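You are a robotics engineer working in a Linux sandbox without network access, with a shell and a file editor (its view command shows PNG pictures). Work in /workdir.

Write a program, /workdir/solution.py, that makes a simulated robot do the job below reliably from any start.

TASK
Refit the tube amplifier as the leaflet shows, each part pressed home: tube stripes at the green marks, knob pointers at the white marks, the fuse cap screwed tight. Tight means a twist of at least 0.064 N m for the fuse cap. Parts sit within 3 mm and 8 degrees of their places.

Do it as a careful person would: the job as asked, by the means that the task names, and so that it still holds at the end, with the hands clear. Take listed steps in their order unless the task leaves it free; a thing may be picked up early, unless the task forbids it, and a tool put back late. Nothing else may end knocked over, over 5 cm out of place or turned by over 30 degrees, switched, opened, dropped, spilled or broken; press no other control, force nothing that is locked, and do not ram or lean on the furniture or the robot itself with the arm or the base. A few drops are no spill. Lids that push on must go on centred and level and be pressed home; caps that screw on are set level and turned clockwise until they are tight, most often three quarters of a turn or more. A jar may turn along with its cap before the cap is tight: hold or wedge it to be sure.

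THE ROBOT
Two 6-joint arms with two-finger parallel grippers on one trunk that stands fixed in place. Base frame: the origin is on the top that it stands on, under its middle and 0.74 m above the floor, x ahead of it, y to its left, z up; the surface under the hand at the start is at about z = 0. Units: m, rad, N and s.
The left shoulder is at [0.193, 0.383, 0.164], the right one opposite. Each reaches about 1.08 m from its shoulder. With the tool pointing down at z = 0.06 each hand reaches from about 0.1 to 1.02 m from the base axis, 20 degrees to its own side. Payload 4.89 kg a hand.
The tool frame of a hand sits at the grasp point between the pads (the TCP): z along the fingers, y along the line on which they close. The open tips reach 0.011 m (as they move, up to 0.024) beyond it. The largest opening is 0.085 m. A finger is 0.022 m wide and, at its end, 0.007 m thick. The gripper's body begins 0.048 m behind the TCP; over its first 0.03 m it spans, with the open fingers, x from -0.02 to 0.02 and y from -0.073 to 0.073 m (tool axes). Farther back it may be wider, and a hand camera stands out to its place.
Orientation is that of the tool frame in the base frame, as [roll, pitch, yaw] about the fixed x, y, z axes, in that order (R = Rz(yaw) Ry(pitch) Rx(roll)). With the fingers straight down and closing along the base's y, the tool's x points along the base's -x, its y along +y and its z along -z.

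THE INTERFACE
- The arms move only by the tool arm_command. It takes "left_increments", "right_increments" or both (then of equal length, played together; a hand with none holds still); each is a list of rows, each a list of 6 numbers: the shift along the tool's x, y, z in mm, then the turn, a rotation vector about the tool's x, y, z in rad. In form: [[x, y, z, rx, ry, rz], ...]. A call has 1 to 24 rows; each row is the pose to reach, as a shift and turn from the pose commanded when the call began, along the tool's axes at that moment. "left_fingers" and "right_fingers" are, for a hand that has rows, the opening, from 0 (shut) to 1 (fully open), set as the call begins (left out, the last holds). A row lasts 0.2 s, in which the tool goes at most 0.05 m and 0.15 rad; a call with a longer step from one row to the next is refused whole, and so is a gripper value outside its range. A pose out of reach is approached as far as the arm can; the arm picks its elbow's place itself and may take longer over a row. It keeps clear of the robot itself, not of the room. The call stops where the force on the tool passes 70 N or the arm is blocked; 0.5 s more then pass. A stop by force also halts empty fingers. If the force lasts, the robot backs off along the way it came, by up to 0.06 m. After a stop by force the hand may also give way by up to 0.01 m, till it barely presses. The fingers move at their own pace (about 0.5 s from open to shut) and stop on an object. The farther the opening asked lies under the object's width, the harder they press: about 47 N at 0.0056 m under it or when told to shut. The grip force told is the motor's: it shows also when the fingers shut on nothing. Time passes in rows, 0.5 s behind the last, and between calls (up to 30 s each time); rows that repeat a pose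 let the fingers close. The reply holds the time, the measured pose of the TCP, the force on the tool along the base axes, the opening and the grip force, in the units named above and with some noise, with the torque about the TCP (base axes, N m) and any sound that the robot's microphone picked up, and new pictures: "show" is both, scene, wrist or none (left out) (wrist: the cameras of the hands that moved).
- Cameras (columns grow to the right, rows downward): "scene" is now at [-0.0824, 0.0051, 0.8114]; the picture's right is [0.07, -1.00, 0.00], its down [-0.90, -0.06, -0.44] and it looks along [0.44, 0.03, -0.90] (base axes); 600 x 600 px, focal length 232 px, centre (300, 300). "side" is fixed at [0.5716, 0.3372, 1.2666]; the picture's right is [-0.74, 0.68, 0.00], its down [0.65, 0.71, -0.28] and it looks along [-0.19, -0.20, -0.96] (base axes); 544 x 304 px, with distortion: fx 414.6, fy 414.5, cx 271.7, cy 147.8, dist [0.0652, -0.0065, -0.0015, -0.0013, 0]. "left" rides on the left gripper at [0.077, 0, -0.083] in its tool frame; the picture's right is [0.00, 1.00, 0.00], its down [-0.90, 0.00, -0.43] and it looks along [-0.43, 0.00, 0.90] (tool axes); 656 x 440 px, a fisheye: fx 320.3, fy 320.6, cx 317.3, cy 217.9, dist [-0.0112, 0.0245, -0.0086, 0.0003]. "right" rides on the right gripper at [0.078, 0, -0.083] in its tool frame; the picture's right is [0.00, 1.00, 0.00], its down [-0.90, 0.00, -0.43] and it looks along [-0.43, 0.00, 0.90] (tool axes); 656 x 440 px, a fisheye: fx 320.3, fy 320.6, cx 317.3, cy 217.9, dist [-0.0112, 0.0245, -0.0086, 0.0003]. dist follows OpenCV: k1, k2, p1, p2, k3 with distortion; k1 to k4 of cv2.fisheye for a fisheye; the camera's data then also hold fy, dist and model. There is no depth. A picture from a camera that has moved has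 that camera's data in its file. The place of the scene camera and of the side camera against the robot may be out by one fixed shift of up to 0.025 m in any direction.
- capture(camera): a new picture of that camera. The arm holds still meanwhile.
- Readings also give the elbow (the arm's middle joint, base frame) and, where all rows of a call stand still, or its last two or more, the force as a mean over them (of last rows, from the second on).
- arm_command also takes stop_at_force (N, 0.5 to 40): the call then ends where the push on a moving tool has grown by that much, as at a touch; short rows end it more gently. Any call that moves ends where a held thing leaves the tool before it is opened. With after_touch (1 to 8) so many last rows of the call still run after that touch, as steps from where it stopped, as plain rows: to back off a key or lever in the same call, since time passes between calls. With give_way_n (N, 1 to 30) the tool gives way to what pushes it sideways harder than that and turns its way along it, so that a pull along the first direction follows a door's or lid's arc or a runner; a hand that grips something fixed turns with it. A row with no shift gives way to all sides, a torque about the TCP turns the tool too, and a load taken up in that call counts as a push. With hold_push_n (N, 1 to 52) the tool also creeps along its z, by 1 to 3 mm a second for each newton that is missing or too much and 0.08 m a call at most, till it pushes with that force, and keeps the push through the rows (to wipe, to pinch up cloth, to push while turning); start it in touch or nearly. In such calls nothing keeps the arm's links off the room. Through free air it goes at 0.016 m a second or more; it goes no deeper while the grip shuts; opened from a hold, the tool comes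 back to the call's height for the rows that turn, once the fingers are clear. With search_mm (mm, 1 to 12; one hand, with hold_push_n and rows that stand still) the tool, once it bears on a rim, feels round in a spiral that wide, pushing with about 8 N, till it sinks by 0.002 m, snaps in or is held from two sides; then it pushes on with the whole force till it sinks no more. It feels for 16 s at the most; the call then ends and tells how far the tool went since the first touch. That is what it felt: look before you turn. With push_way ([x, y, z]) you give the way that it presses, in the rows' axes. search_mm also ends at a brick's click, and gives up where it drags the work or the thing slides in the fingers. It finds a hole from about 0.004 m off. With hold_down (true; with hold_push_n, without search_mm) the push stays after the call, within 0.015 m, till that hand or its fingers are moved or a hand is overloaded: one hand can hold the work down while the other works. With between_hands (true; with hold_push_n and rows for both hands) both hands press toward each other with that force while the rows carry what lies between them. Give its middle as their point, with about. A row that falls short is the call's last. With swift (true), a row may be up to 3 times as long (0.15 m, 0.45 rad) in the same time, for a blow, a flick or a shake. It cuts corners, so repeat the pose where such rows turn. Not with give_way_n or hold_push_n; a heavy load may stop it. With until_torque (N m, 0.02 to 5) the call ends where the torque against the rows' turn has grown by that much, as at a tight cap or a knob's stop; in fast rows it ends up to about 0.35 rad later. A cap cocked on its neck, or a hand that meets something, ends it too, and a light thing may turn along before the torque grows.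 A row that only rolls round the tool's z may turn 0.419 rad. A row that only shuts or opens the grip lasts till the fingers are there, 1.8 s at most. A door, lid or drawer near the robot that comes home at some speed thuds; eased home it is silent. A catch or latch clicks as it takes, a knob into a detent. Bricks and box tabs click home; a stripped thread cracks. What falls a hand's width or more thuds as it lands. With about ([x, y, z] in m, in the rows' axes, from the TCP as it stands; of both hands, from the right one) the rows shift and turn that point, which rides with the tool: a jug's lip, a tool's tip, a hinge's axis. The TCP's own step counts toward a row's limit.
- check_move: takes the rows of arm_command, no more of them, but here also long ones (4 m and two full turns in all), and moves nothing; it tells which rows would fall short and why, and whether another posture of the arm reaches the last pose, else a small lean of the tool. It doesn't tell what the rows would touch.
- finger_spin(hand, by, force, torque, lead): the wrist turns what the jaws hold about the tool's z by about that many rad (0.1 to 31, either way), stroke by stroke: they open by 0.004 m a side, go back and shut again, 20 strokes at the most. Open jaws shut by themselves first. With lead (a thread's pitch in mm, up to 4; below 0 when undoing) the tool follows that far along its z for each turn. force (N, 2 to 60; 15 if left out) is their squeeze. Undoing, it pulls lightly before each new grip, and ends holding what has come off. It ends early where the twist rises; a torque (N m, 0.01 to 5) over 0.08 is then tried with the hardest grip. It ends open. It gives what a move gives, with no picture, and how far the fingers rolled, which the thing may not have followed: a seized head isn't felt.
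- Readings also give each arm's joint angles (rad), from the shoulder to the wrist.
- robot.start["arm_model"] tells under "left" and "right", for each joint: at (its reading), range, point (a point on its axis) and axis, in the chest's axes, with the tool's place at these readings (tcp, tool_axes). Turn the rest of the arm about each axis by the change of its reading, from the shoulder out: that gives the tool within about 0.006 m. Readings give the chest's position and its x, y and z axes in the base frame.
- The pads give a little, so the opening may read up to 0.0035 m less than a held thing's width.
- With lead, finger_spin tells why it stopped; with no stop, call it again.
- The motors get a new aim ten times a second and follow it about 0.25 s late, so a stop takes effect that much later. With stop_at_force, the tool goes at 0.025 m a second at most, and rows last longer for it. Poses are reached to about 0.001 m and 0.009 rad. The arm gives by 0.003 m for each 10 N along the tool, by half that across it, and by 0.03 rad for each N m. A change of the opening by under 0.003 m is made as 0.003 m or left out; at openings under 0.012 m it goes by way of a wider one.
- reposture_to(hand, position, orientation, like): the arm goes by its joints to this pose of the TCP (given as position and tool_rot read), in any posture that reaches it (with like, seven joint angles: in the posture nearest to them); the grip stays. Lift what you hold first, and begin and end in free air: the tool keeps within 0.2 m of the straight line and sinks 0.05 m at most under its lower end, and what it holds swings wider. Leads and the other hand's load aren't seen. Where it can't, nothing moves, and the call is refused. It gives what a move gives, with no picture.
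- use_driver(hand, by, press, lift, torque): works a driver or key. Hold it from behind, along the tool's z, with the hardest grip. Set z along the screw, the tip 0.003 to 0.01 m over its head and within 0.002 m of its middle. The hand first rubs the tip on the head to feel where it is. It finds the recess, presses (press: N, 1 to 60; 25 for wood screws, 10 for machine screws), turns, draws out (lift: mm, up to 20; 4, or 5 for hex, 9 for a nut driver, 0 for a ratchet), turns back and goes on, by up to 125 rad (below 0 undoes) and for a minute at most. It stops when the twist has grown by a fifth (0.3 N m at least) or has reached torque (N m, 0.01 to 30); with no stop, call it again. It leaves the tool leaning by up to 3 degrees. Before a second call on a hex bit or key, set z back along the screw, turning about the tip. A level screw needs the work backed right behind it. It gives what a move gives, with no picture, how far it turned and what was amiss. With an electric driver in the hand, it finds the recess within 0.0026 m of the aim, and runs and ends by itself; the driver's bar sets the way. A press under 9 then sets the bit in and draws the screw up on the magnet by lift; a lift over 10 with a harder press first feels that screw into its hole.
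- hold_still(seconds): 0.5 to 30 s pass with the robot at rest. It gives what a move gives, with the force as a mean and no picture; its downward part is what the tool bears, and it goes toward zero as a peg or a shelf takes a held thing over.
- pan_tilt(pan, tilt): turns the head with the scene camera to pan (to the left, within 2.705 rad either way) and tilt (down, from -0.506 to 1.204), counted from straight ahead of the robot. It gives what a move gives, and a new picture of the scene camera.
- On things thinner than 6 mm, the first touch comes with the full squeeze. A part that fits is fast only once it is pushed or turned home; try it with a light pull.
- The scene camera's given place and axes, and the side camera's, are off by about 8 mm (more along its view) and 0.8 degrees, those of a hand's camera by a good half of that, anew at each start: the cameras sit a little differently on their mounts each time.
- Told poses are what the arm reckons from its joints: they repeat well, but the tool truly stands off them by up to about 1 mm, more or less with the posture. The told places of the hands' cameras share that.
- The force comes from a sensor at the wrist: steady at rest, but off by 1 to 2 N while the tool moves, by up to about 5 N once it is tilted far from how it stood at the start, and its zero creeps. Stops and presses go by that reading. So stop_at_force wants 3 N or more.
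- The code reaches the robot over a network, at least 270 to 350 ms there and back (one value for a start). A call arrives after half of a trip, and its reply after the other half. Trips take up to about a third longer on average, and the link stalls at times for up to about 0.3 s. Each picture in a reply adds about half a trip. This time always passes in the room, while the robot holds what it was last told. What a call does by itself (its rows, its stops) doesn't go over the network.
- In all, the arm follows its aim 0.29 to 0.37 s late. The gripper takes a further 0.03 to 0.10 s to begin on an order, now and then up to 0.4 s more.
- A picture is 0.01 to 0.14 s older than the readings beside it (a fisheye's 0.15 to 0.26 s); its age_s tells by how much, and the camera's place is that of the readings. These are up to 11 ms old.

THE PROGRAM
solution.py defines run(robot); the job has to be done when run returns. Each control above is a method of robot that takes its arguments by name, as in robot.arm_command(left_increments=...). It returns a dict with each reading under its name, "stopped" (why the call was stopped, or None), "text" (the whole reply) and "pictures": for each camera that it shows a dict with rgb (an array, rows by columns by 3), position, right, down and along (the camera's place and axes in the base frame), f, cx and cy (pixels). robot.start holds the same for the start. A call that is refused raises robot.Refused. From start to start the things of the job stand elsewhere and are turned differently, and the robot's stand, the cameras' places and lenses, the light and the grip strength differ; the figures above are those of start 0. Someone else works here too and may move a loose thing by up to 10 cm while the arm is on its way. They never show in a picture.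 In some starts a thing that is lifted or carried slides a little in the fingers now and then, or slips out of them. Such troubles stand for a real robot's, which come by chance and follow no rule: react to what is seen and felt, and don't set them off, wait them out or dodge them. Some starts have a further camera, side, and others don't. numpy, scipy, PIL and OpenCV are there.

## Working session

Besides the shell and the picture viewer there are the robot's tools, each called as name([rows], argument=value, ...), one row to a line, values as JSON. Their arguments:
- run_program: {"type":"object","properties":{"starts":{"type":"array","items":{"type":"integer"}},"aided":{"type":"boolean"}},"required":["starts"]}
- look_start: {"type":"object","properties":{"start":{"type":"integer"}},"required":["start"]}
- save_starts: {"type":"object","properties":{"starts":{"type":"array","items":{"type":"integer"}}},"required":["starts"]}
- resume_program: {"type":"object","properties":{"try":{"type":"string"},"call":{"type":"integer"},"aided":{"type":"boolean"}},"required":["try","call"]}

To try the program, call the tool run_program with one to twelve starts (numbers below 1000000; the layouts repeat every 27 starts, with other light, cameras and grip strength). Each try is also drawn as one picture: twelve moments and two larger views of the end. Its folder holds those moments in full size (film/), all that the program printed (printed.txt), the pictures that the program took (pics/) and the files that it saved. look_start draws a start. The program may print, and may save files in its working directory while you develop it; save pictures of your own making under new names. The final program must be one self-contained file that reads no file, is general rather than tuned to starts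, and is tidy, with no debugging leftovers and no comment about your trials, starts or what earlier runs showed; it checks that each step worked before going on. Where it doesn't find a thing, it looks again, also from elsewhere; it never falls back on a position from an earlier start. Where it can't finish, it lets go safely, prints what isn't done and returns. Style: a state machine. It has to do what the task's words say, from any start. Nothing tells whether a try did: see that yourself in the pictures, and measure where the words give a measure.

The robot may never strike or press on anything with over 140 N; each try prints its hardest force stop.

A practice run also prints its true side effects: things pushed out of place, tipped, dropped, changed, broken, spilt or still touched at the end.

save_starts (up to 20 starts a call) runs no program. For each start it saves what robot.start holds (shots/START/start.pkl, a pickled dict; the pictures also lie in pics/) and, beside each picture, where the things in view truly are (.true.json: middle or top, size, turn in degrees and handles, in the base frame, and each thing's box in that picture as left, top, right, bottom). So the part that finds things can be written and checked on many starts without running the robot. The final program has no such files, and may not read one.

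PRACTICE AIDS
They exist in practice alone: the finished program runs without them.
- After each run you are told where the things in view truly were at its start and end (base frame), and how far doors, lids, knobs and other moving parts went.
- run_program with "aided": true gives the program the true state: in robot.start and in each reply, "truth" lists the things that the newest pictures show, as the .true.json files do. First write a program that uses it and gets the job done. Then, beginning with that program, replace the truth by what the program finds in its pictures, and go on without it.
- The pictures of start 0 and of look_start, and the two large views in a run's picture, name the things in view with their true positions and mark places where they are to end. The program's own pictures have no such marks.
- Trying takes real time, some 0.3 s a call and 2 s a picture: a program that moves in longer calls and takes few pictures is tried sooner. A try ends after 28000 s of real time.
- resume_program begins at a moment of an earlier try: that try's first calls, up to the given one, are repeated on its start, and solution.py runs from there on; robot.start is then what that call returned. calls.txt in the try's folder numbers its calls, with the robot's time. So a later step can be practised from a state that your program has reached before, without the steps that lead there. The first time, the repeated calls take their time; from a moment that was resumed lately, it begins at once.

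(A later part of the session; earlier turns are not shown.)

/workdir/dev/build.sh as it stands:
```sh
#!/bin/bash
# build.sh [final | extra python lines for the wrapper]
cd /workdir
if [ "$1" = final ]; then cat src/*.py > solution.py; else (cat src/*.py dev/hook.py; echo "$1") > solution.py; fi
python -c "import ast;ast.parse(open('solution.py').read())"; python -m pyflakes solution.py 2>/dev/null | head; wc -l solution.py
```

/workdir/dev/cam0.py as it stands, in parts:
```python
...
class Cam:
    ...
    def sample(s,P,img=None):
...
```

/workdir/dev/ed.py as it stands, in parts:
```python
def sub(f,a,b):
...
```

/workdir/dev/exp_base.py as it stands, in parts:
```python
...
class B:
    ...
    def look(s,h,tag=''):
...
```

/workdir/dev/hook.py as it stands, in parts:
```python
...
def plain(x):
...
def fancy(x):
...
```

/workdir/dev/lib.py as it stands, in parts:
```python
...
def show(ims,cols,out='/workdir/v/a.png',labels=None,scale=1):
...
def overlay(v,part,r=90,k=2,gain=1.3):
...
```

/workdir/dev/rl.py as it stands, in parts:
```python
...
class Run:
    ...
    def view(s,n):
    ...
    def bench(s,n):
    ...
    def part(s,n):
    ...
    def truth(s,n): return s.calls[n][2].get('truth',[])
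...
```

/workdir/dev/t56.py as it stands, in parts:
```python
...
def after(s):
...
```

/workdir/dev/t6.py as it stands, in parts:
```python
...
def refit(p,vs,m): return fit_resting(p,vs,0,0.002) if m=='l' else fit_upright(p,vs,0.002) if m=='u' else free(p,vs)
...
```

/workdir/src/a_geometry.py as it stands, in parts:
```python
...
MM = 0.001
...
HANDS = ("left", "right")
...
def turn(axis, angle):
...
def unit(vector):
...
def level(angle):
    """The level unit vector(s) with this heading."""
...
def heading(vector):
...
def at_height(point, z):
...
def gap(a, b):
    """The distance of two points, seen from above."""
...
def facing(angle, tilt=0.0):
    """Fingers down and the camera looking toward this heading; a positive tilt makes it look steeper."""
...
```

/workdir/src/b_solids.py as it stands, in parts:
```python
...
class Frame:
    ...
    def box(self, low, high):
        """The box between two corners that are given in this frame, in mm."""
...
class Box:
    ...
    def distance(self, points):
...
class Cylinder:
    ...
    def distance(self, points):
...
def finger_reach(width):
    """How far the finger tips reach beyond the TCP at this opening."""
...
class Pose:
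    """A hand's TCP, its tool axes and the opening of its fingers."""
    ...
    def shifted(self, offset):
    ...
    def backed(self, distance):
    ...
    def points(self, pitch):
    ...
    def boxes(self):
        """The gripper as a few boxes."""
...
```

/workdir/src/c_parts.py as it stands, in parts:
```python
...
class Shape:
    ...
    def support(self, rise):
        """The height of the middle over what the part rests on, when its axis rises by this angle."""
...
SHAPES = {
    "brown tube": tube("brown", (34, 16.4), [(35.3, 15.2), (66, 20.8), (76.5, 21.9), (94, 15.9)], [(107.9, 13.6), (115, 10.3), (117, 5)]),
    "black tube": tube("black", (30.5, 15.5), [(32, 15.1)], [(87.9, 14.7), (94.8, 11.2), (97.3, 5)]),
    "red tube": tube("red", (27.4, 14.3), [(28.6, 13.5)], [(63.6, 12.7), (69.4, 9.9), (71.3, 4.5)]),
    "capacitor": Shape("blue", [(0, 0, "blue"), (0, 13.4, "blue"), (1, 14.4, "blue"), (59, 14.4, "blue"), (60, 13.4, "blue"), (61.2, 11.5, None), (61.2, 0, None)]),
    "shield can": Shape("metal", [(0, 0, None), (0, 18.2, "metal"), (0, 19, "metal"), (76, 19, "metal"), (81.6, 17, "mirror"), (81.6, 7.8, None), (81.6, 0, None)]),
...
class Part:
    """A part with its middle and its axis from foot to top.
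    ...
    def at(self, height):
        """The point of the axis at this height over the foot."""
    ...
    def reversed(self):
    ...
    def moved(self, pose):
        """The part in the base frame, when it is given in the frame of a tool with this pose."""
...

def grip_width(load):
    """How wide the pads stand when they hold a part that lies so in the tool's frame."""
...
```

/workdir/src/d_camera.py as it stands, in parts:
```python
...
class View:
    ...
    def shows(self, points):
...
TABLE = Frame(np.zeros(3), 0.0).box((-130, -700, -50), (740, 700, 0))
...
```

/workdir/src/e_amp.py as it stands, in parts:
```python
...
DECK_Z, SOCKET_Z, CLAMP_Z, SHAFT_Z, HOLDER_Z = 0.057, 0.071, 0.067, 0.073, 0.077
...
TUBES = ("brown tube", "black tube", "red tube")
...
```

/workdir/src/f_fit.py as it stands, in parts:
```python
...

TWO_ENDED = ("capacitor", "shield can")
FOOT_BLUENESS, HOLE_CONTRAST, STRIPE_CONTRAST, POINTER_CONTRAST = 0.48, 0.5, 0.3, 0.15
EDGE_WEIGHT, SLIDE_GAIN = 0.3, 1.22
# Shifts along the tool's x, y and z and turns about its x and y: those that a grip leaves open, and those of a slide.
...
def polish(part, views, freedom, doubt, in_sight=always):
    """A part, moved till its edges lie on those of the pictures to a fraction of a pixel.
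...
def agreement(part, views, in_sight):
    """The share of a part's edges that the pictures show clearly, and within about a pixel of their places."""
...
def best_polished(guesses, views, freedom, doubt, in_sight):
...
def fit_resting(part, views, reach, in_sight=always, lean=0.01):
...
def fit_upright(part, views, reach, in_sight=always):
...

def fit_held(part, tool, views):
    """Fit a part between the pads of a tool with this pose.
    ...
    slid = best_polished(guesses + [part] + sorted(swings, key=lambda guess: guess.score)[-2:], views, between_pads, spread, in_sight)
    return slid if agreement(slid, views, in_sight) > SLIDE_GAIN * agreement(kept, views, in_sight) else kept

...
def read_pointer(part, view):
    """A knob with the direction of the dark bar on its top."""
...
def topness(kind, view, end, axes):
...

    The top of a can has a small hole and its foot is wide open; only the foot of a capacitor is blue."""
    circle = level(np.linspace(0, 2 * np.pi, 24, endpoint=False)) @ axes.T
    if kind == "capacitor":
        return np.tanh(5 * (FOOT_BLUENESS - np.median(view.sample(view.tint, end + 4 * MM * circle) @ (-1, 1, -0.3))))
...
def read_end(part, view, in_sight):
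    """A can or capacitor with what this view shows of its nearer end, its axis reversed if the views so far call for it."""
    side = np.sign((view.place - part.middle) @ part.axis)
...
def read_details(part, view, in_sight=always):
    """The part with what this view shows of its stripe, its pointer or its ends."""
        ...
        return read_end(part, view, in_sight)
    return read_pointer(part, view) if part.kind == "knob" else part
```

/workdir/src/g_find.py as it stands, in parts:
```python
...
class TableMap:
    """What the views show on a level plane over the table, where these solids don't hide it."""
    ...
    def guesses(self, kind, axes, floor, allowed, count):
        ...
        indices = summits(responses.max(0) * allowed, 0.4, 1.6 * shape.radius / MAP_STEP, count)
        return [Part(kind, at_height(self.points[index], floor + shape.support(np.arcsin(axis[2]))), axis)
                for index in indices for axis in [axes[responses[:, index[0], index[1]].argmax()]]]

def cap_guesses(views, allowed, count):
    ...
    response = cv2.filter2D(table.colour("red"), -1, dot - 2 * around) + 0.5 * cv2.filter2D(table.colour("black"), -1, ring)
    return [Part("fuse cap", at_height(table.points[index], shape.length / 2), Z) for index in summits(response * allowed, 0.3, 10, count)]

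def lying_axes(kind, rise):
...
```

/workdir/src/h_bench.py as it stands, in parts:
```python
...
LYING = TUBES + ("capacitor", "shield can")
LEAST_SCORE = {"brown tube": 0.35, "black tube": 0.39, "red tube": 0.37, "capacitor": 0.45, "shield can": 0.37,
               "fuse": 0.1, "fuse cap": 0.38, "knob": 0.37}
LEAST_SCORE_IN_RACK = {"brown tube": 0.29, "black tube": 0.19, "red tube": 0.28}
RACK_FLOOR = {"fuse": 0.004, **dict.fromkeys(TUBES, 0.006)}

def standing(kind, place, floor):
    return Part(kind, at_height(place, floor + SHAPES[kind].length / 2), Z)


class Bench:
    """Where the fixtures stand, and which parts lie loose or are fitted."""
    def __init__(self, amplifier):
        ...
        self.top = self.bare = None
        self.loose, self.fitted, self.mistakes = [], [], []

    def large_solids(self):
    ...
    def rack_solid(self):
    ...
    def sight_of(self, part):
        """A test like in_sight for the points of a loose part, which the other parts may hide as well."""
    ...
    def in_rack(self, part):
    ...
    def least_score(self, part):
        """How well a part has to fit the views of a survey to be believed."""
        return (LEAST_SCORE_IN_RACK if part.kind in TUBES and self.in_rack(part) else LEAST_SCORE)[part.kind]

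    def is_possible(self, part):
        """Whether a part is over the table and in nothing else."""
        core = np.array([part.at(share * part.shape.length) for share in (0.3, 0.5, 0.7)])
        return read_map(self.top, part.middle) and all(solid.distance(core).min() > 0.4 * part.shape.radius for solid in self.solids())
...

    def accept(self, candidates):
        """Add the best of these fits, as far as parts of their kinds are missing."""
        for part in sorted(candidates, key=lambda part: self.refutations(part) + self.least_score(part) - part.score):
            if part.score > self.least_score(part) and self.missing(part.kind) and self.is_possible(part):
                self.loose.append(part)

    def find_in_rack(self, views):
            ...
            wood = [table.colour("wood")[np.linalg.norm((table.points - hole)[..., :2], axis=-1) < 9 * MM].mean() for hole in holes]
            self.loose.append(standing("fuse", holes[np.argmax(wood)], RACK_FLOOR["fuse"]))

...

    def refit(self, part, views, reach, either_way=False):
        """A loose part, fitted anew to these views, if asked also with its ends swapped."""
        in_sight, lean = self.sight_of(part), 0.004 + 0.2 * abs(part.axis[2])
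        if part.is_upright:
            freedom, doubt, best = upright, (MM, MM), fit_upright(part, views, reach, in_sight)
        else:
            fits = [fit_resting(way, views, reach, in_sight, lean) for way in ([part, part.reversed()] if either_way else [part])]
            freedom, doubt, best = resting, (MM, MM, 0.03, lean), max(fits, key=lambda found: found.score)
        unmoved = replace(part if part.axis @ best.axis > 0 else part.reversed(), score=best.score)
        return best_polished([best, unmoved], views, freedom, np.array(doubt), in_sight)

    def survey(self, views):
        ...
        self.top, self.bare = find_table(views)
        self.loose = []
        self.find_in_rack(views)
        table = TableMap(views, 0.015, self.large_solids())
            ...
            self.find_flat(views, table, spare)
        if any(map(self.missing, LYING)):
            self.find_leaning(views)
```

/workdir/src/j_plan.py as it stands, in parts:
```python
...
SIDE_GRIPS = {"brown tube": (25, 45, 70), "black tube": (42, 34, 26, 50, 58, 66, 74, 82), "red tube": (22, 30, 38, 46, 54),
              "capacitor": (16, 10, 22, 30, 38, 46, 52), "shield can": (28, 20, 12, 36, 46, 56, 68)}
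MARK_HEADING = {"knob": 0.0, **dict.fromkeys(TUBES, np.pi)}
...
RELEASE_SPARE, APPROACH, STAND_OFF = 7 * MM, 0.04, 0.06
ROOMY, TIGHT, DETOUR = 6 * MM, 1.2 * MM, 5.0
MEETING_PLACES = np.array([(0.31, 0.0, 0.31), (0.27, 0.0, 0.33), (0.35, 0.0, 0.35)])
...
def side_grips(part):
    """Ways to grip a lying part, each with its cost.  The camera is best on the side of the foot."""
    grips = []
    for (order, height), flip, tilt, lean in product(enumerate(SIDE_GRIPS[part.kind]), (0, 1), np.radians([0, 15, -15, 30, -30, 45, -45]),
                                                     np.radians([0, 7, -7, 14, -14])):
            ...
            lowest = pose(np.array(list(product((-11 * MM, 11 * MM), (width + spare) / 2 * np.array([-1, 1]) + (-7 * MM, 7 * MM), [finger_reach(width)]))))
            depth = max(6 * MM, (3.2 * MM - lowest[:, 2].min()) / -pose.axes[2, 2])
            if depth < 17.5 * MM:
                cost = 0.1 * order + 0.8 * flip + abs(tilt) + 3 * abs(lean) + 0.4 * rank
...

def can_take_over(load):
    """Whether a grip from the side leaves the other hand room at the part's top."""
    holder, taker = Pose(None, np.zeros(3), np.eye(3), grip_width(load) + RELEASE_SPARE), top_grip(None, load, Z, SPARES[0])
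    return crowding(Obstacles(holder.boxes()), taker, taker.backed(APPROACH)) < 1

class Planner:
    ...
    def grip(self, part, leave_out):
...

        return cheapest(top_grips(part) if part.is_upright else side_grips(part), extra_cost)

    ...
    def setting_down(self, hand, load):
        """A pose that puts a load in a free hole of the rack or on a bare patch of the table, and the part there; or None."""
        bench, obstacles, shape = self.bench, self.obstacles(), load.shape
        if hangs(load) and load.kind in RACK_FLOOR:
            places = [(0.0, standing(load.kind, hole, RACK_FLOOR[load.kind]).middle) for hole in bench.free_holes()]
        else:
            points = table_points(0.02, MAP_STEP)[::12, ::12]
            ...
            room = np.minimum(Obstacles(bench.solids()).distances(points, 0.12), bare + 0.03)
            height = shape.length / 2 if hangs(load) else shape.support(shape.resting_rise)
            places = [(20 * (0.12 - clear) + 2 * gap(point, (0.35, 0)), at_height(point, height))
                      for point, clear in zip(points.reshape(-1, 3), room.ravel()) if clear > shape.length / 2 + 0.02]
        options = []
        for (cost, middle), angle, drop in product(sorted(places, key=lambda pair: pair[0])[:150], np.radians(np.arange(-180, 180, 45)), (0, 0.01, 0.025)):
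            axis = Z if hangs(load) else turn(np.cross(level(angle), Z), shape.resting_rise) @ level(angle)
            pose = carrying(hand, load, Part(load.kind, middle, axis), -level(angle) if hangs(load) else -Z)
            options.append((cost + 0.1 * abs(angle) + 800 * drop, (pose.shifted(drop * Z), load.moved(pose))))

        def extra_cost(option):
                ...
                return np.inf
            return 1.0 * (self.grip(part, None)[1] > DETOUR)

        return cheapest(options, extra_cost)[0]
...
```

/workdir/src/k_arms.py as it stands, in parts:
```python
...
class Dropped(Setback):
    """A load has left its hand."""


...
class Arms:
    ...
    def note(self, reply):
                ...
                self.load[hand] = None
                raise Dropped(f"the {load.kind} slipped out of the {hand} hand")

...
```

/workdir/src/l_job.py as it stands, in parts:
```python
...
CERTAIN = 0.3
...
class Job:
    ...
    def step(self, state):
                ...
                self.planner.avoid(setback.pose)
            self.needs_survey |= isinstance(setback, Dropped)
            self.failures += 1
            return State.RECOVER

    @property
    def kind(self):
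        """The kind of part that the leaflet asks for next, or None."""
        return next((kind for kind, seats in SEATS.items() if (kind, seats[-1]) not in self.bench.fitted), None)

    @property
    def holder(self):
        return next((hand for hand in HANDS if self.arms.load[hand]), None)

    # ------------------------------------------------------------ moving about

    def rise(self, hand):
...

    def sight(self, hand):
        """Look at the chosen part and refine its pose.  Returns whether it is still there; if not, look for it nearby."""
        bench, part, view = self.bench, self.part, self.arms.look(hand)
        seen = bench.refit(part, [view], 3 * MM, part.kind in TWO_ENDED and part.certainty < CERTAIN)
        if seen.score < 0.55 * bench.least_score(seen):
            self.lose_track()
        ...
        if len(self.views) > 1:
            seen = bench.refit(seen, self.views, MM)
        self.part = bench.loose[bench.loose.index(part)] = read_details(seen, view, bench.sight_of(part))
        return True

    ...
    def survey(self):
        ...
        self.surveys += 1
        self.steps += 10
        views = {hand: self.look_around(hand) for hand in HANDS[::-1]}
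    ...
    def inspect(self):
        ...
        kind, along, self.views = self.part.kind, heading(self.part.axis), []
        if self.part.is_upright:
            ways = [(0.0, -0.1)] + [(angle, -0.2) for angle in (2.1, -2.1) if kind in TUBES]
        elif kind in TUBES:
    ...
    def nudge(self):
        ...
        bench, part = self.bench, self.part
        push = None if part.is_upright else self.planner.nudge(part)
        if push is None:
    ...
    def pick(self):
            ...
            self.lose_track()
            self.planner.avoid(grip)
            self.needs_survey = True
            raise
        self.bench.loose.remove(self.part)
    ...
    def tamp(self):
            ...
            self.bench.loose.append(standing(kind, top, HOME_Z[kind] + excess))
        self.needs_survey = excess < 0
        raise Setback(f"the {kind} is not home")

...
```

```bash
cd /workdir && cp -r src bak/src_1229_0840 && cd dev && export OMP_NUM_THREADS=1 OPENBLAS_NUM_THREADS=1 && cat ed.py && cat > t57.py <<'E'
"""posture search for knobs and caps: scores of standing / upside down / lying fits"""
from rl import *
from t56 import after
def cands(part,views,sight):
    shape=part.shape; out=[]
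    for axis in np.vstack([Z,-Z,level(np.radians(np.arange(0,360,20)))*np.cos(shape.resting_rise)+Z*np.sin(shape.resting_rise)]):
        g=Part(part.kind,at_height(part.middle,shape.support(np.arcsin(axis[2]))),axis)
        out.append(fit_upright(g,views,3*MM,sight) if abs(axis[2])>0.9 else fit_resting(g,views,4*MM,sight))
    ly=sorted(out[2:],key=lambda p:-p.score)[:3]
    P=[polish(out[0],views,upright,np.array([MM,MM]),sight),polish(out[1],views,upright,np.array([MM,MM]),sight),best_polished(ly,views,resting,np.array([MM,MM,0.03,0.01]),sight)]
    return P,[agreement(p,views,sight) for p in P]
ims=[];labs=[]
if sys.argv[1]=='up':
    for name in sorted(glob.glob('/workdir/runs/020*')):
        R=Run(os.path.basename(name))
        for e in R.events:
            if e[0]=='sight' and e[3][1]['kind'] in('knob','fuse cap') and e[4]:
                p=fancy(e[3]); v=R.view(e[1][0]); b=R.bench(e[1][0]); q=min(b.loose,key=lambda x:gap(x.middle,p.middle))
                P,A=cands(p,[v],b.sight_of(q)); print(name[-2:],e[1][0],p.kind,'score',*[f'{x.score:.2f}' for x in P],'agree',*[f'{a:.2f}' for a in A],flush=True)
else:
    for s in (41,47,50,53):
        R,V,b,T,C=after(s); b=R.bench(10**6); 
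        extra={41:[Part('fuse cap',np.array([0.39,-0.33,0.01]),Z)]}
        for q in [p for p in b.loose if p.kind=='knob']:
            vs=[R.view(n) for k,n in C if k in('knob','fuse cap')]; vs=[v for v in vs if v.shows(q.middle[None])[0] and np.linalg.norm(v.place-q.middle)<0.26]
            t=[t for t in T if 'knob' in t['name'] and gap(np.array(t['centre']),q.middle)<0.015]
            for v in sorted(vs,key=lambda v:np.linalg.norm(v.place-q.middle))[:2]:
                t0=time.process_time(); P,A=cands(q,[v],b.sight_of(q)); k=np.argmax(A)
                print(s,v.n,'score',*[f'{x.score:.2f}' for x in P],'agree',*[f'{a:.2f}' for a in A],f'h{np.degrees(heading(P[2].axis)):.0f}',[(((P[k].middle-x['centre'])*1000).round(1),x['tilt'],x['yaw']) for x in t[:1]],f'{time.process_time()-t0:.1f}s',flush=True)
                ims.append(overlay(v,P[k],r=40,k=2)); labs.append(f'{s} {v.n} {k}')
    show(ims,8,labels=labs)
E
(python t57.py up > /tmp/a.txt 2>&1 & python t57.py down > /tmp/b.txt 2>&1; wait); cat /tmp/b.txt; awk '{print $3=="fuse"?$0:$0}' /tmp/a.txt | cut -c1-70 | paste - - | column -t | head -50
```

```text
def sub(f,a,b):
    f=f if '/' in f else '/workdir/src/'+[x for x in __import__('os').listdir('/workdir/src') if x.startswith(f)][0]
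    s=open(f).read(); assert s.count(a)==1,(f,s.count(a),a); open(f,'w').write(s.replace(a,b))
41 276 score 0.56 0.30 0.48 agree 0.63 0.24 0.40 h87 [(array([ 0.5,  1.7, -0.5]), 0, 40.0)] 0.9s
41 282 score 0.54 0.33 0.49 agree 0.64 0.28 0.47 h103 [(array([-0.5,  2.2, -0.5]), 0, 40.0)] 0.8sbash: column: command not found
```

```bash
cd /workdir/dev; cat /tmp/b.txt; cut -c1-70 /tmp/a.txt | paste - - | head -50
```

```text
41 276 score 0.56 0.30 0.48 agree 0.63 0.24 0.40 h87 [(array([ 0.5,  1.7, -0.5]), 0, 40.0)] 0.9s
41 282 score 0.54 0.33 0.49 agree 0.64 0.28 0.47 h103 [(array([-0.5,  2.2, -0.5]), 0, 40.0)] 0.8s
35 522 fuse cap score 0.57 0.48 0.28 agree 0.51 0.47 0.14	35 527 fuse cap score 0.59 0.49 0.33 agree 0.56 0.48 0.25
35 758 knob score 0.52 0.34 0.41 agree 0.55 0.30 0.32	35 761 knob score 0.43 0.30 0.32 agree 0.43 0.20 0.24
35 782 knob score 0.56 0.38 0.45 agree 0.61 0.34 0.35	35 784 knob score 0.54 0.42 0.42 agree 0.57 0.23 0.31
35 805 knob score 0.58 0.39 0.49 agree 0.63 0.33 0.38	35 808 knob score 0.53 0.34 0.36 agree 0.53 0.26 0.25
35 827 knob score 0.42 0.49 0.38 agree 0.42 0.32 0.25	35 832 knob score 0.56 0.47 0.40 agree 0.52 0.42 0.30
37 576 fuse cap score 0.61 0.53 0.30 agree 0.60 0.54 0.19	37 582 fuse cap score 0.59 0.52 0.34 agree 0.57 0.46 0.22
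37 721 knob score 0.58 0.37 0.44 agree 0.62 0.33 0.40	37 724 knob score 0.51 0.34 0.41 agree 0.59 0.28 0.41
37 748 knob score 0.59 0.39 0.49 agree 0.68 0.29 0.41	37 750 knob score 0.56 0.38 0.40 agree 0.59 0.24 0.28
37 771 knob score 0.57 0.40 0.45 agree 0.64 0.35 0.36	37 774 knob score 0.59 0.44 0.42 agree 0.58 0.24 0.30
37 794 knob score 0.60 0.44 0.53 agree 0.62 0.33 0.37	37 796 knob score 0.55 0.45 0.44 agree 0.54 0.31 0.31
37 819 knob score 0.56 0.55 0.45 agree 0.52 0.44 0.30	37 824 knob score 0.55 0.44 0.45 agree 0.56 0.29 0.30
41 602 fuse cap score 0.49 0.36 0.31 agree 0.43 0.29 0.18	41 604 fuse cap score 0.49 0.35 0.28 agree 0.42 0.30 0.13
41 812 knob score 0.53 0.34 0.43 agree 0.56 0.28 0.33	41 814 knob score 0.55 0.39 0.42 agree 0.51 0.22 0.30
41 835 knob score 0.52 0.36 0.42 agree 0.57 0.34 0.43	41 841 knob score 0.51 0.44 0.40 agree 0.49 0.30 0.29
41 861 knob score 0.54 0.37 0.44 agree 0.52 0.30 0.33	41 866 knob score 0.53 0.47 0.42 agree 0.53 0.32 0.30
41 888 knob score 0.53 0.49 0.41 agree 0.47 0.39 0.30	41 891 knob score 0.53 0.44 0.39 agree 0.52 0.28 0.25
42 577 fuse cap score 0.55 0.45 0.36 agree 0.54 0.42 0.24	42 579 fuse cap score 0.52 0.39 0.29 agree 0.48 0.42 0.23
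42 813 knob score 0.54 0.37 0.44 agree 0.61 0.25 0.43	42 816 knob score 0.50 0.32 0.37 agree 0.50 0.22 0.26
42 839 knob score 0.58 0.41 0.47 agree 0.61 0.33 0.31	42 841 knob score 0.50 0.37 0.37 agree 0.49 0.24 0.26
42 862 knob score 0.56 0.35 0.43 agree 0.60 0.24 0.30	42 864 knob score 0.57 0.39 0.42 agree 0.58 0.21 0.28
42 885 knob score 0.52 0.52 0.47 agree 0.44 0.42 0.32	42 891 knob score 0.53 0.39 0.41 agree 0.49 0.22 0.27
47 726 fuse cap score 0.58 0.52 0.36 agree 0.50 0.39 0.24	47 728 fuse cap score 0.56 0.48 0.33 agree 0.47 0.39 0.13
47 834 knob score 0.59 0.44 0.54 agree 0.65 0.34 0.39	47 837 knob score 0.59 0.42 0.48 agree 0.60 0.34 0.31
47 854 knob score 0.54 0.42 0.51 agree 0.58 0.32 0.37	47 859 knob score 0.54 0.40 0.43 agree 0.61 0.35 0.31
47 883 knob score 0.43 0.64 0.40 agree 0.39 0.31 0.25	47 888 knob score 0.57 0.31 0.47 agree 0.59 0.21 0.39
47 912 knob score 0.48 0.70 0.45 agree 0.48 0.46 0.35	47 917 knob score 0.57 0.31 0.47 agree 0.52 0.24 0.41
47 936 knob score 0.59 0.41 0.51 agree 0.60 0.34 0.38	47 939 knob score 0.56 0.43 0.44 agree 0.59 0.29 0.33
50 595 fuse cap score 0.53 0.41 0.22 agree 0.36 0.26 0.08	50 598 fuse cap score 0.50 0.41 0.34 agree 0.32 0.19 0.10
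50 764 knob score 0.51 0.37 0.41 agree 0.52 0.24 0.41	50 766 knob score 0.52 0.37 0.40 agree 0.46 0.19 0.30
50 785 knob score 0.51 0.45 0.47 agree 0.53 0.30 0.32	50 787 knob score 0.46 0.48 0.40 agree 0.46 0.30 0.28
50 806 knob score 0.52 0.32 0.43 agree 0.52 0.23 0.35	50 808 knob score 0.48 0.50 0.38 agree 0.41 0.38 0.27
50 828 knob score 0.53 0.41 0.45 agree 0.53 0.19 0.31	50 830 knob score 0.50 0.45 0.42 agree 0.46 0.29 0.29
50 853 knob score 0.43 0.49 0.38 agree 0.34 0.28 0.26	50 858 knob score 0.50 0.30 0.42 agree 0.47 0.20 0.30
52 565 fuse cap score 0.55 0.45 0.35 agree 0.45 0.30 0.12	52 567 fuse cap score 0.54 0.43 0.33 agree 0.40 0.30 0.14
52 677 knob score 0.53 0.42 0.45 agree 0.49 0.26 0.29	52 681 knob score 0.51 0.40 0.38 agree 0.50 0.25 0.27
52 707 knob score 0.57 0.42 0.49 agree 0.63 0.28 0.33	52 710 knob score 0.58 0.41 0.46 agree 0.61 0.35 0.38
52 735 knob score 0.49 0.51 0.44 agree 0.38 0.33 0.31	52 741 knob score 0.57 0.43 0.47 agree 0.61 0.27 0.38
52 761 knob score 0.63 0.47 0.56 agree 0.65 0.42 0.50	52 766 knob score 0.51 0.27 0.49 agree 0.58 0.24 0.38
53 642 fuse cap score 0.51 0.38 0.31 agree 0.43 0.32 0.16	53 644 fuse cap score 0.53 0.42 0.29 agree 0.48 0.40 0.19
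```

```bash
cd /workdir/dev && export OMP_NUM_THREADS=1 OPENBLAS_NUM_THREADS=1 && cat > t58.py <<'E'
from rl import *
from t56 import after
for s in sys.argv[1:]:
    R,V,b,T,C=after(s); b.mistakes=[]; b.survey(V); pickle.dump(plain(b.__dict__),open(f'cache/after{s}.pkl','wb'))
E
(python t58.py 41 47 & python t58.py 50 53; wait); sed -i "s|R,V,b,T,C=after(s); b=R.bench(10\*\*6); |R,V,b,T,C=after(s); b.__dict__.update(fancy(pickle.load(open(f'cache/after{s}.pkl','rb'))))|" t57.py; python t57.py down; python - <<'E'
from rl import *
R=Run('021_start47'); print([ (n,len(R.truth(n))) for n in R.caps[-5:]], R.calls[R.caps[-1]][2].keys())
E
```

```text
41 276 score 0.56 0.33 0.48 agree 0.63 0.22 0.40 h87 [(array([ 0.5,  1.7, -0.5]), 0, 40.0)] 1.3s
41 282 score 0.54 0.33 0.49 agree 0.64 0.27 0.47 h105 [(array([-0.5,  2.2, -0.5]), 0, 40.0)] 1.5s
41 276 score 0.30 0.36 0.57 agree 0.15 0.23 0.55 h-18 [(array([0.2, 0.9, 0. ]), 100, -118.0)] 1.2s
41 282 score 0.36 0.34 0.64 agree 0.27 0.21 0.59 h-17 [(array([-0.5,  0.3,  0.1]), 100, -118.0)] 1.2s
41 276 score 0.36 0.31 0.65 agree 0.26 0.19 0.78 h-28 [] 1.2s
41 282 score 0.27 0.25 0.49 agree 0.23 0.17 0.42 h-23 [] 1.3s
41 284 score 0.27 0.28 0.44 agree 0.19 0.23 0.54 h125 [(array([ 0.8, -0.2,  0.1]), 100, -157.0)] 1.4s
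41 276 score 0.24 0.19 0.50 agree 0.20 0.14 0.61 h121 [(array([ 0.8, -0.2, -0.3]), 100, -157.0)] 1.3s
47 444 score 0.48 0.45 0.43 agree 0.46 0.29 0.37 h-99 [] 1.2s
47 446 score 0.39 0.43 0.58 agree 0.25 0.31 0.56 h61 [] 1.3s
47 450 score 0.36 0.46 0.51 agree 0.30 0.35 0.46 h61 [] 1.4s
47 446 score 0.32 0.51 0.42 agree 0.21 0.48 0.34 h91 [] 1.4s
47 444 score 0.35 0.51 0.40 agree 0.22 0.45 0.34 h-100 [] 1.3s
47 428 score 0.33 0.24 0.37 agree 0.29 0.23 0.48 h-13 [] 1.5s
47 431 score 0.36 0.37 0.58 agree 0.17 0.20 0.47 h-9 [] 1.0s
50 255 score 0.48 0.55 0.40 agree 0.37 0.30 0.31 h164 [(array([-1.4, -0.3, -0.5]), 0, 125.0)] 0.7s
50 300 score 0.47 0.38 0.46 agree 0.53 0.29 0.37 h149 [(array([-0.1, -0.8, -0.5]), 0, 125.0)] 0.8s
50 300 score 0.33 0.32 0.61 agree 0.21 0.22 0.67 h69 [(array([ 1.1, -0.5,  0. ]), 100, -10.0)] 0.7s
50 295 score 0.33 0.29 0.52 agree 0.24 0.18 0.60 h70 [(array([0.1, 1.1, 0. ]), 100, -10.0)] 0.8s
50 261 score 0.27 0.29 0.43 agree 0.18 0.23 0.48 h-67 [(array([-0.1, -0.3, -0. ]), 100, 23.0)] 1.1s
50 295 score 0.31 0.32 0.52 agree 0.23 0.16 0.46 h-68 [(array([-0.1,  1.3,  0.1]), 100, 23.0)] 0.8s
53 394 score 0.38 0.31 0.49 agree 0.24 0.22 0.66 h82 [] 0.8s
53 381 score 0.42 0.34 0.50 agree 0.30 0.24 0.53 h84 [] 0.8s
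53 398 score 0.29 0.25 0.43 agree 0.24 0.18 0.48 h-78 [(array([-0.2, -0.3,  0. ]), 100, -159.0)] 0.8s
53 396 score 0.34 0.40 0.53 agree 0.30 0.33 0.60 h-77 [(array([-0. , -0.4, -0.1]), 100, -159.0)] 0.9s
53 392 score 0.35 0.30 0.70 agree 0.25 0.19 0.78 h-145 [(array([ 0.4, -0.4,  0.1]), 100, -45.0)] 1.2s
53 398 score 0.19 0.19 0.37 agree 0.23 0.24 0.61 h-144 [(array([0.2, 0.4, 0. ]), 100, -45.0)] 1.0s
53 396 score 0.32 0.56 0.42 agree 0.22 0.57 0.36 h90 [(array([ 0.6, -0. , -0.5]), 180, 33.0)] 1.4s
53 398 score 0.30 0.52 0.55 agree 0.21 0.63 0.39 h-107 [(array([-0.5,  0.7, -0.5]), 180, 33.0)] 1.4s
[(463, 0), (468, 0), (473, 0), (475, 0), (478, 0)] dict_keys(['stopped', 'text', 'taken', 'truth'])
```

```bash
cd /workdir && cat src/a_geometry.py | sed -n 1,75p && grep -n "def clear_of" -A16 src/b_solids.py && grep -n "def finger_reach" -A5 src/*.py
```

```text
"""Refit the tube amplifier in the order of its leaflet.

The hand cameras are calibrated on the amplifier's sockets and survey the table.  A state machine then
takes each part in turn: it looks at it from close by, grips it, passes a lying part to the other hand
so that it hangs upright, measures how it sits in the fingers, presses it home and checks the result.
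All lengths are in metres and all angles in radians, in the base frame unless said otherwise.
"""
from dataclasses import dataclass, field, replace
from enum import Enum, auto
from functools import cached_property, lru_cache
from itertools import product

import cv2
import numpy as np
from scipy import ndimage
from scipy.optimize import least_squares
from scipy.spatial.transform import Rotation

MM = 0.001
X, Y, Z = np.eye(3)
DOWN = np.diag([-1.0, 1.0, -1.0])
HANDS = ("left", "right")


# ---------------------------------------------------------------- geometry

def turn(axis, angle):
    return Rotation.from_rotvec(np.asarray(axis) * angle).as_matrix()


def rotvec(matrix):
    return Rotation.from_matrix(matrix).as_rotvec()


def unit(vector):
    return vector / np.linalg.norm(vector, axis=-1, keepdims=True)


def wrap(angle):
    return (angle + np.pi) % (2 * np.pi) - np.pi


def level(angle):
    """The level unit vector(s) with this heading."""
    return np.stack([np.cos(angle), np.sin(angle), np.zeros_like(angle)], -1)


def heading(vector):
    return np.arctan2(vector[..., 1], vector[..., 0])


def at_height(point, z):
    return np.array([point[0], point[1], z])


def gap(a, b):
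    """The distance of two points, seen from above."""
    return np.hypot(a[0] - b[0], a[1] - b[1])


def facing(angle, tilt=0.0):
    """Fingers down and the camera looking toward this heading; a positive tilt makes it look steeper."""
    return turn(Z, angle) @ turn(Y, tilt) @ DOWN


def frame_about(axis, toward=X):
    """Axes whose z is this axis and whose x leans toward the given direction."""
    z = unit(axis)
    y = unit(np.cross(z, toward + 1e-4 * Y))
    return np.stack([np.cross(y, z), y, z], -1)


def grid(middle, across, along, half_across, half_along, step):
    """The points of a plane, one per pixel: columns run across, rows along."""
    a = np.arange(-round(half_across / step), round(half_across / step) + 1) * step
56:def clear_of(solids):
57-    """A test that tells which points these solids leave in sight of an eye."""
58-    def in_sight(points, eye):
59-        sight_lines = points[:, None] + unit(eye - points)[:, None] * np.geomspace(2 * MM, 0.16, 20)[:, None]
60-        return np.all([solid.distance(sight_lines).min(1) > 0 for solid in solids], 0)
61-
62-    return in_sight
63-
64-
65-def link_solids(hand, joints):
66-    """The links of an arm as cylinders that reach over their joints."""
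67-    links = [(a[0], b[0], radius, unit(b[0] - a[0]) * radius) for a, b, radius in forward(hand, joints)[2]]
68-    return [Cylinder(a - over, b + over, radius) for a, b, radius, over in links]
69-
70-
71-POST = [Cylinder(-0.01 * Z, 0.03 * Z, 0.055), Cylinder(np.array([0, 0, 0.0]), np.array([-0.08, 0, 0.9]), 0.04)]
72-WIDEST = 0.085
src/b_solids.py:75:def finger_reach(width):
src/b_solids.py-76-    """How far the finger tips reach beyond the TCP at this opening."""
src/b_solids.py-77-    return np.interp(width, [0.0, 0.02, 0.04, 0.06, 0.085], [0.0235, 0.0235, 0.0225, 0.019, 0.011])
src/b_solids.py-78-
src/b_solids.py-79-
src/b_solids.py-80-def hand_blocks(width):
```

```bash
cd /workdir/dev && cat > e5.py <<'E'
from ed import sub
# ---- parts
sub('c','''    @property
    def marked_side(self):''','''    @property
    def is_on_end(self):
        return abs(self.axis[2]) > 0.95

    @property
    def floor(self):
        """The height of its lowest point."""
        return self.middle[2] - self.shape.support(np.arcsin(self.axis[2]))

    @property
    def marked_side(self):''')
sub('c','''def grip_width(load):''','''def settled(kind, place, floor, axis):
    """A part with this axis that rests on a floor of this height."""
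    return Part(kind, at_height(place, floor + SHAPES[kind].support(np.arcsin(axis[2]))), axis)


def standing(kind, place, floor):
    return settled(kind, place, floor, Z)


def grip_width(load):''')
sub('h','''def standing(kind, place, floor):
    return Part(kind, at_height(place, floor + SHAPES[kind].length / 2), Z)


''','')
# ---- fitting
sub('f','''TWO_ENDED = ("capacitor", "shield can")''','''TWO_ENDED, SHORT = ("capacitor", "shield can", "fuse cap"), ("fuse cap", "knob")''')
sub('f','EDGE_WEIGHT, SLIDE_GAIN = 0.3, 1.22','EDGE_WEIGHT, CLEAR_GAIN = 0.3, 1.22')
sub('f','> SLIDE_GAIN * agreement','> CLEAR_GAIN * agreement')
sub('f','''def fit_held(part, tool, views):''','''def refit(part, views, reach, in_sight, either_way=False):
    """A loose part, fitted anew to these views, if asked also with its ends swapped."""
    lean = 0.004 + 0.2 * abs(part.axis[2])
    if part.is_on_end:
        freedom, doubt, best = upright, (MM, MM), fit_upright(part, views, reach, in_sight)
    else:
        fits = [fit_resting(way, views, reach, in_sight, lean) for way in ([part, part.reversed()] if either_way else [part])]
        freedom, doubt, best = resting, (MM, MM, 0.03, lean), max(fits, key=lambda found: found.score)
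    unmoved = replace(part if part.axis @ best.axis > 0 else part.reversed(), score=best.score)
    return best_polished([best, unmoved], views, freedom, np.array(doubt), in_sight)


def fit_posture(part, views, in_sight):
    """A short part as it is, unless the views agree much better with its standing or lying in another way."""
    rise = part.shape.resting_rise
    axes = np.vstack([Z, -Z, level(np.radians(np.arange(0, 360, 20))) * np.cos(rise) + Z * np.sin(rise)])
    ways = [settled(part.kind, part.middle, part.floor, axis) for axis in axes]
    lying = sorted((fit_resting(way, views, 4 * MM, in_sight) for way in ways[2:]), key=lambda way: way.score)
    best = max((refit(way, views, 3 * MM, in_sight) for way in ways[:2] + lying[-3:]), key=lambda way: agreement(way, views, in_sight))
    return best if agreement(best, views, in_sight) > CLEAR_GAIN * agreement(part, views, in_sight) else part


def fit_held(part, tool, views):''')
sub('f','''    lean = 0.004 + 0.2 * abs(part.axis[2])
    if part.is_on_end:''','''    lean = 0.004 + 0.2 * abs(part.axis[2]) * (part.kind not in SHORT)
    if part.is_on_end:''')
sub('f','''    The top of a can has a small hole and its foot is wide open; only the foot of a capacitor is blue."""
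    circle = level(np.linspace(0, 2 * np.pi, 24, endpoint=False)) @ axes.T
''','''    The top of a can has a small hole and its foot is wide open; only the foot of a capacitor is blue, only the top of the cap red."""
    circle = level(np.linspace(0, 2 * np.pi, 24, endpoint=False)) @ axes.T
    if kind == "fuse cap":
        return np.tanh(6 * (np.median(view.sample(view.tint, end + 2 * MM * circle)[:, 0]) - TOP_REDNESS))
''')
sub('f','FOOT_BLUENESS, HOLE_CONTRAST, STRIPE_CONTRAST, POINTER_CONTRAST = 0.48, 0.5, 0.3, 0.15','FOOT_BLUENESS, TOP_REDNESS, HOLE_CONTRAST, STRIPE_CONTRAST, POINTER_CONTRAST = 0.48, 0.2, 0.5, 0.3, 0.15')
sub('f','"""A can or capacitor with what this view shows','"""A part with what this view shows')
sub('f','''    return read_pointer(part, view) if part.kind == "knob" else part''','''    faces_camera = unit(view.place - part.at(part.shape.length)) @ part.axis > 0.4
    return read_pointer(part, view) if part.kind == "knob" and faces_camera else part''')
# ---- finding
sub('g','''        return [Part(kind, at_height(self.points[index], floor + shape.support(np.arcsin(axis[2]))), axis)
                for index in indices for axis in [axes[responses[:, index[0], index[1]].argmax()]]]''','''        return [settled(kind, self.points[row, column], floor, axes[responses[:, row, column].argmax()]) for row, column in indices]''')
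sub('g','''[Part("fuse cap", at_height(table.points[index], shape.length / 2), Z) for''','''[standing("fuse cap", table.points[index], 0.0) for''')
sub('h','''    def refit(self, part, views, reach, either_way=False):
        """A loose part, fitted anew to these views, if asked also with its ends swapped."""
        in_sight, lean = self.sight_of(part), 0.004 + 0.2 * abs(part.axis[2])
        if part.is_upright:
            freedom, doubt, best = upright, (MM, MM), fit_upright(part, views, reach, in_sight)
        else:
            fits = [fit_resting(way, views, reach, in_sight, lean) for way in ([part, part.reversed()] if either_way else [part])]
            freedom, doubt, best = resting, (MM, MM, 0.03, lean), max(fits, key=lambda found: found.score)
        unmoved = replace(part if part.axis @ best.axis > 0 else part.reversed(), score=best.score)
        return best_polished([best, unmoved], views, freedom, np.array(doubt), in_sight)
''','''    def find_fallen(self, views, support):
        """Add parts of the kinds that may have fallen, where they lie flat on top of this box."""
        floor, fits = support.middle[2] + support.half[2], []
        for kind in filter(self.missing, sorted(self.fallen)):
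            table = TableMap(views, floor + np.clip(SHAPES[kind].radius, 5 * MM, 0.015), self.large_solids() if floor < DECK_Z / 2 else ())
            allowed = self.unclaimed(table) & (support.distance(table.points * (1, 1, 0) + (floor - MM) * Z) < 0)
            guesses = table.guesses(kind, lying_axes(kind, SHAPES[kind].resting_rise), floor, allowed, 5)
            fits += [fit_resting(guess, views, 3 * MM, self.in_sight) for guess in guesses]
        self.accept(fits)
''')
sub('h','''        self.loose = []
        self.find_in_rack(views)''','''        self.loose, self.doubted = [], []
        self.find_fallen(views, self.rack_solid())
        self.find_in_rack(views)''')
sub('h','''        if any(map(self.missing, LYING)):
            self.find_leaning(views)''','''        self.find_fallen(views, TABLE)
        if any(map(self.missing, LYING)):
            self.find_leaning(views)
        self.find_fallen(views, self.large_solids()[0])
        self.accept(self.doubted, True)''')
sub('h','''        self.loose, self.fitted, self.mistakes = [], [], []''','''        self.loose, self.fitted, self.mistakes, self.doubted = [], [], [], []
        self.fallen = set()''')
sub('h','''    def accept(self, candidates):
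        """Add the best of these fits, as far as parts of their kinds are missing."""
        for part in sorted(candidates, key=lambda part: self.refutations(part) + self.least_score(part) - part.score):
            if part.score > self.least_score(part) and self.missing(part.kind) and self.is_possible(part):
                self.loose.append(part)
''','''    def accept(self, candidates, last_resort=False):
        """Add the best of these fits, as far as parts of their kinds are missing.  One that was refuted before has to wait."""
        for part in sorted(candidates, key=lambda part: self.refutations(part) + self.least_score(part) - part.score):
            if part.score > self.least_score(part) and self.missing(part.kind) and self.is_possible(part):
                (self.doubted if self.refutations(part) and not last_resort else self.loose).append(part)
''')
sub('h','''            self.loose.append(standing("fuse", holes[np.argmax(wood)], RACK_FLOOR["fuse"]))''','''            self.accept([replace(standing("fuse", holes[np.argmax(wood)], RACK_FLOOR["fuse"]), score=1.0)])''')
sub('h','''        """Whether a part is over the table and in nothing else."""
        core = np.array([part.at(share * part.shape.length) for share in (0.3, 0.5, 0.7)])''','''        """Whether a part is over the table and in nothing else but a hole."""
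        core = np.array([part.at(share * part.shape.length) for share in ((0.7,) if self.in_rack(part) else (0.3, 0.5, 0.7))])''')
sub('h','''"fuse": 0.1, "fuse cap": 0.38, "knob": 0.37}
LEAST_SCORE_IN_RACK = {"brown tube": 0.29, "black tube": 0.19, "red tube": 0.28}''','''"fuse": 0.3, "fuse cap": 0.38, "knob": 0.37}
LEAST_SCORE_IN_RACK = {"brown tube": 0.29, "black tube": 0.19, "red tube": 0.28, "fuse": 0.1}''')
sub('h','if part.kind in TUBES and self.in_rack(part) else','if self.in_rack(part) else')
# ---- the job
sub('l','''        """Look at the chosen part and refine its pose.  Returns whether it is still there; if not, look for it nearby."""
        bench, part, view = self.bench, self.part, self.arms.look(hand)
        seen = bench.refit(part, [view], 3 * MM, part.kind in TWO_ENDED and part.certainty < CERTAIN)
''','''        """Look at the chosen part and refine its pose.  Returns whether it is still as it was; if it is gone, look for it nearby."""
        bench, part, view = self.bench, self.part, self.arms.look(hand)
        in_sight = bench.sight_of(part)
        seen = refit(part, [view], 3 * MM, in_sight, part.kind in TWO_ENDED and part.certainty < CERTAIN)
        if part.kind in SHORT:
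            seen = fit_posture(seen, [view], in_sight)
''')
sub('l','''            seen = bench.refit(seen, self.views, MM)
        self.part = bench.loose[bench.loose.index(part)] = read_details(seen, view, bench.sight_of(part))
        return True''','''            seen = refit(seen, self.views, MM, in_sight)
        self.part = bench.loose[bench.loose.index(part)] = read_details(seen, view, in_sight)
        return self.part.is_on_end == part.is_on_end''')
sub('l','''            self.needs_survey |= isinstance(setback, Dropped)
''','''            if isinstance(setback, Dropped):
                self.note_fall(setback.kind)
''')
sub('l','''    def sight(self, hand):''','''    def note_fall(self, kind):
        """Note that a part of this kind may now lie anywhere."""
        self.bench.fallen.add(kind)
        self.needs_survey = True

    def sight(self, hand):''')
sub('l','''            self.planner.avoid(grip)
            self.needs_survey = True
''','''            self.note_fall(self.part.kind)
            self.planner.avoid(grip)
''')
sub('l','''        self.needs_survey = excess < 0
''','''        else:
            self.note_fall(kind)
''')
sub('l','self.steps += 10','self.steps += 18')
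sub('l','''        if self.part.is_upright:
            ways = [(0.0, -0.1)]''','''        if self.part.is_on_end:
            ways = [(0.0, -0.1)]''')
sub('l','push = None if part.is_upright else','push = None if part.is_on_end else')
sub('k','''    """A load has left its hand."""
''','''    def __init__(self, hand, kind):
        super().__init__(f"the {kind} slipped out of the {hand} hand")
        self.kind = kind
''')
sub('k','raise Dropped(f"the {load.kind} slipped out of the {hand} hand")','raise Dropped(hand, load.kind)')
# ---- planning
sub('j','''"shield can": (28, 20, 12, 36, 46, 56, 68)}''','''"shield can": (28, 20, 12, 36, 46, 56, 68), "fuse": (5, 12)}''')
sub('j','''    grips = []
    for (order, height)''','''    grips, (clearance, deepest) = [], (1.5 * MM, 23 * MM) if part.kind == "fuse" else (FLOOR_CLEARANCE, 17.5 * MM)
    for (order, height)''')
sub('j','''(3.2 * MM - lowest[:, 2].min()) / -pose.axes[2, 2])
            if depth < 17.5 * MM:''','''(part.floor + clearance - lowest[:, 2].min()) / -pose.axes[2, 2])
            if depth < deepest:''')
sub('j','ROOMY, TIGHT, DETOUR = 6 * MM, 1.2 * MM, 5.0','ROOMY, TIGHT, FLOOR_CLEARANCE, DETOUR = 6 * MM, 1.2 * MM, 3.2 * MM, 5.0\nMOST_TILT = np.radians(45)')
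sub('j','''def can_take_over(load):
    """Whether a grip from the side leaves the other hand room at the part's top."""
''','''def slanted_grips(part):
    """Ways to grip a short part that has toppled, each with its cost.  The fingers slant toward its foot, to swing it upright later."""
    shape, grips = part.shape, []
    widest = part.middle + shape.heights[shape.radii == shape.radius].mean() * part.axis
    angles = np.radians(np.arange(0, 360, 20)) if part.is_on_end else [heading(part.axis)]
    for angle, flip, share in product(angles, (0, 1), (1.0, 0.8, 0.6)):
        side = 1 - 2 * flip
        axes = facing(angle + flip * np.pi, side * share * MOST_TILT)
        lowest = axes @ (side * 11 * MM, 0, finger_reach(2 * shape.radius))
        grips += [(3 * (1 - share) + 0.4 * rank, Pose(hand, at_height(widest, part.floor + FLOOR_CLEARANCE) - lowest, axes, 2 * shape.radius + spare))
                  for hand, (rank, spare) in product(HANDS, enumerate(SPARES))]
    return grips


def grips_on(part):
    if part.is_upright:
        return top_grips(part)
    return slanted_grips(part) if part.kind in SHORT else side_grips(part)


def rises_for_setting_down(load):
    """How steeply a load is put down: upright if it hangs, as nearly so as the hand can tilt if it is short, or else lying."""
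    if hangs(load):
        return [np.pi / 2]
    if load.kind in SHORT:
        return [min(np.pi / 2, np.arcsin(-load.axis[2]) + share * MOST_TILT) for share in (1.0, 0.75)]
    return [load.shape.resting_rise]


def can_take_over(load):
    """Whether a grip from the side leaves the other hand room at the part's top."""
''')
sub('j','cheapest(top_grips(part) if part.is_upright else side_grips(part), extra_cost)','cheapest(grips_on(part), extra_cost)')
sub('j','''    return crowding(Obstacles(holder.boxes()), taker, taker.backed(APPROACH)) < 1''','''    return load.kind not in SHORT and crowding(Obstacles(holder.boxes()), taker, taker.backed(APPROACH)) < 1''')
sub('j','''            places = [(0.0, standing(load.kind, hole, RACK_FLOOR[load.kind]).middle) for hole in bench.free_holes()]
''','''            places, floor = [(0.0, hole) for hole in bench.free_holes()], RACK_FLOOR[load.kind]
''')
sub('j','''            height = shape.length / 2 if hangs(load) else shape.support(shape.resting_rise)
            places = [(20 * (0.12 - clear) + 2 * gap(point, (0.35, 0)), at_height(point, height))
                      for point, clear in zip(points.reshape(-1, 3), room.ravel()) if clear > shape.length / 2 + 0.02]
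        options = []
        for (cost, middle), angle, drop in product(sorted(places, key=lambda pair: pair[0])[:150], np.radians(np.arange(-180, 180, 45)), (0, 0.01, 0.025)):
            axis = Z if hangs(load) else turn(np.cross(level(angle), Z), shape.resting_rise) @ level(angle)
            pose = carrying(hand, load, Part(load.kind, middle, axis), -level(angle) if hangs(load) else -Z)
            options.append((cost + 0.1 * abs(angle) + 800 * drop, (pose.shifted(drop * Z), load.moved(pose))))
''','''            places, floor = [(20 * (0.12 - clear) + 2 * gap(point, (0.35, 0)), point)
                             for point, clear in zip(points.reshape(-1, 3), room.ravel()) if clear > load.shape.length / 2 + 0.02], 0.0
        options, places = [], sorted(places, key=lambda pair: pair[0])[:150]
        for angle, (rank, rise) in product(np.radians(np.arange(-180, 180, 45)), enumerate(rises_for_setting_down(load))):
            part = settled(load.kind, np.zeros(3), floor, np.cos(rise) * level(angle) + np.sin(rise) * Z)
            pose = carrying(hand, load, part, -level(angle) if hangs(load) else level(angle) - Z)
            lift = max(0.0, MM - pose.points(7)[:, 2].min())
            for (cost, place), drop in product(places, (lift, lift + 0.01, lift + 0.025)):
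                there = pose.shifted(at_height(place, 0.0))
                options.append((cost + 0.1 * abs(angle) + rank + 800 * (drop - lift) + 100 * lift, (there.shifted(drop * Z), load.moved(there))))
''')
sub('j','''        bench, obstacles, shape = self.bench, self.obstacles(), load.shape
''','''        bench, obstacles = self.bench, self.obstacles()
''')
sub('j','''            return 1.0 * (self.grip(part, None)[1] > DETOUR)
''','''            return 1.0 * (self.grip(part, None)[1] > DETOUR) if hangs(load) or load.kind not in SHORT else 0.0
''')
E
python e5.py && cd .. && dev/build.sh && grep -n "def setting_down" -A36 src/j_plan.py
```

```text
2485 solution.py
277:    def setting_down(self, hand, load):
278-        """A pose that puts a load in a free hole of the rack or on a bare patch of the table, and the part there; or None."""
279-        bench, obstacles = self.bench, self.obstacles()
280-        if hangs(load) and load.kind in RACK_FLOOR:
281-            places, floor = [(0.0, hole) for hole in bench.free_holes()], RACK_FLOOR[load.kind]
282-        else:
283-            points = table_points(0.02, MAP_STEP)[::12, ::12]
284-            bare = (ndimage.distance_transform_edt(bench.bare & bench.top) * MAP_STEP)[::12, ::12]
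285-            room = np.minimum(Obstacles(bench.solids()).distances(points, 0.12), bare + 0.03)
286-            places, floor = [(20 * (0.12 - clear) + 2 * gap(point, (0.35, 0)), point)
287-                             for point, clear in zip(points.reshape(-1, 3), room.ravel()) if clear > load.shape.length / 2 + 0.02], 0.0
288-        options, places = [], sorted(places, key=lambda pair: pair[0])[:150]
289-        for angle, (rank, rise) in product(np.radians(np.arange(-180, 180, 45)), enumerate(rises_for_setting_down(load))):
290-            part = settled(load.kind, np.zeros(3), floor, np.cos(rise) * level(angle) + np.sin(rise) * Z)
291-            pose = carrying(hand, load, part, -level(angle) if hangs(load) else level(angle) - Z)
292-            lift = max(0.0, MM - pose.points(7)[:, 2].min())
293-            for (cost, place), drop in product(places, (lift, lift + 0.01, lift + 0.025)):
294-                there = pose.shifted(at_height(place, 0.0))
295-                options.append((cost + 0.1 * abs(angle) + rank + 800 * (drop - lift) + 100 * lift, (there.shifted(drop * Z), load.moved(there))))
296-
297-        def extra_cost(option):
298-            pose, part = option[0].opened(SPARES[0]), option[1]
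299-            if self.cost(obstacles, pose, pose.backed(APPROACH)) > 2:
300-                return np.inf
301-            return 1.0 * (self.grip(part, None)[1] > DETOUR) if hangs(load) or load.kind not in SHORT else 0.0
302-
303-        return cheapest(options, extra_cost)[0]
304-
305-    def nudge(self, part):
306-        """The first and last pose of shut fingers that push a lying part lengthwise to where it can be gripped, and the part there."""
307-        obstacles = self.obstacles(part)
308-        body = np.vstack([solid.skin() for solid in part.solids()])
309-        for distance, skew, end in product(np.arange(0.02, 0.17, 0.02), np.radians([0, 6, -6, 14, -14, 22, -22]), (-1, 1)):
310-            way = level(heading(end * part.axis) + skew)
311-            passed = body + np.linspace(0, distance, 9)[:, None, None] * way
312-            pushed = replace(part, middle=part.middle + distance * way)
313-            if obstacles.room(passed[passed[..., 2] > 2 * MM], MM) < -3 * MM or not read_map(self.bench.top, pushed.middle):
```

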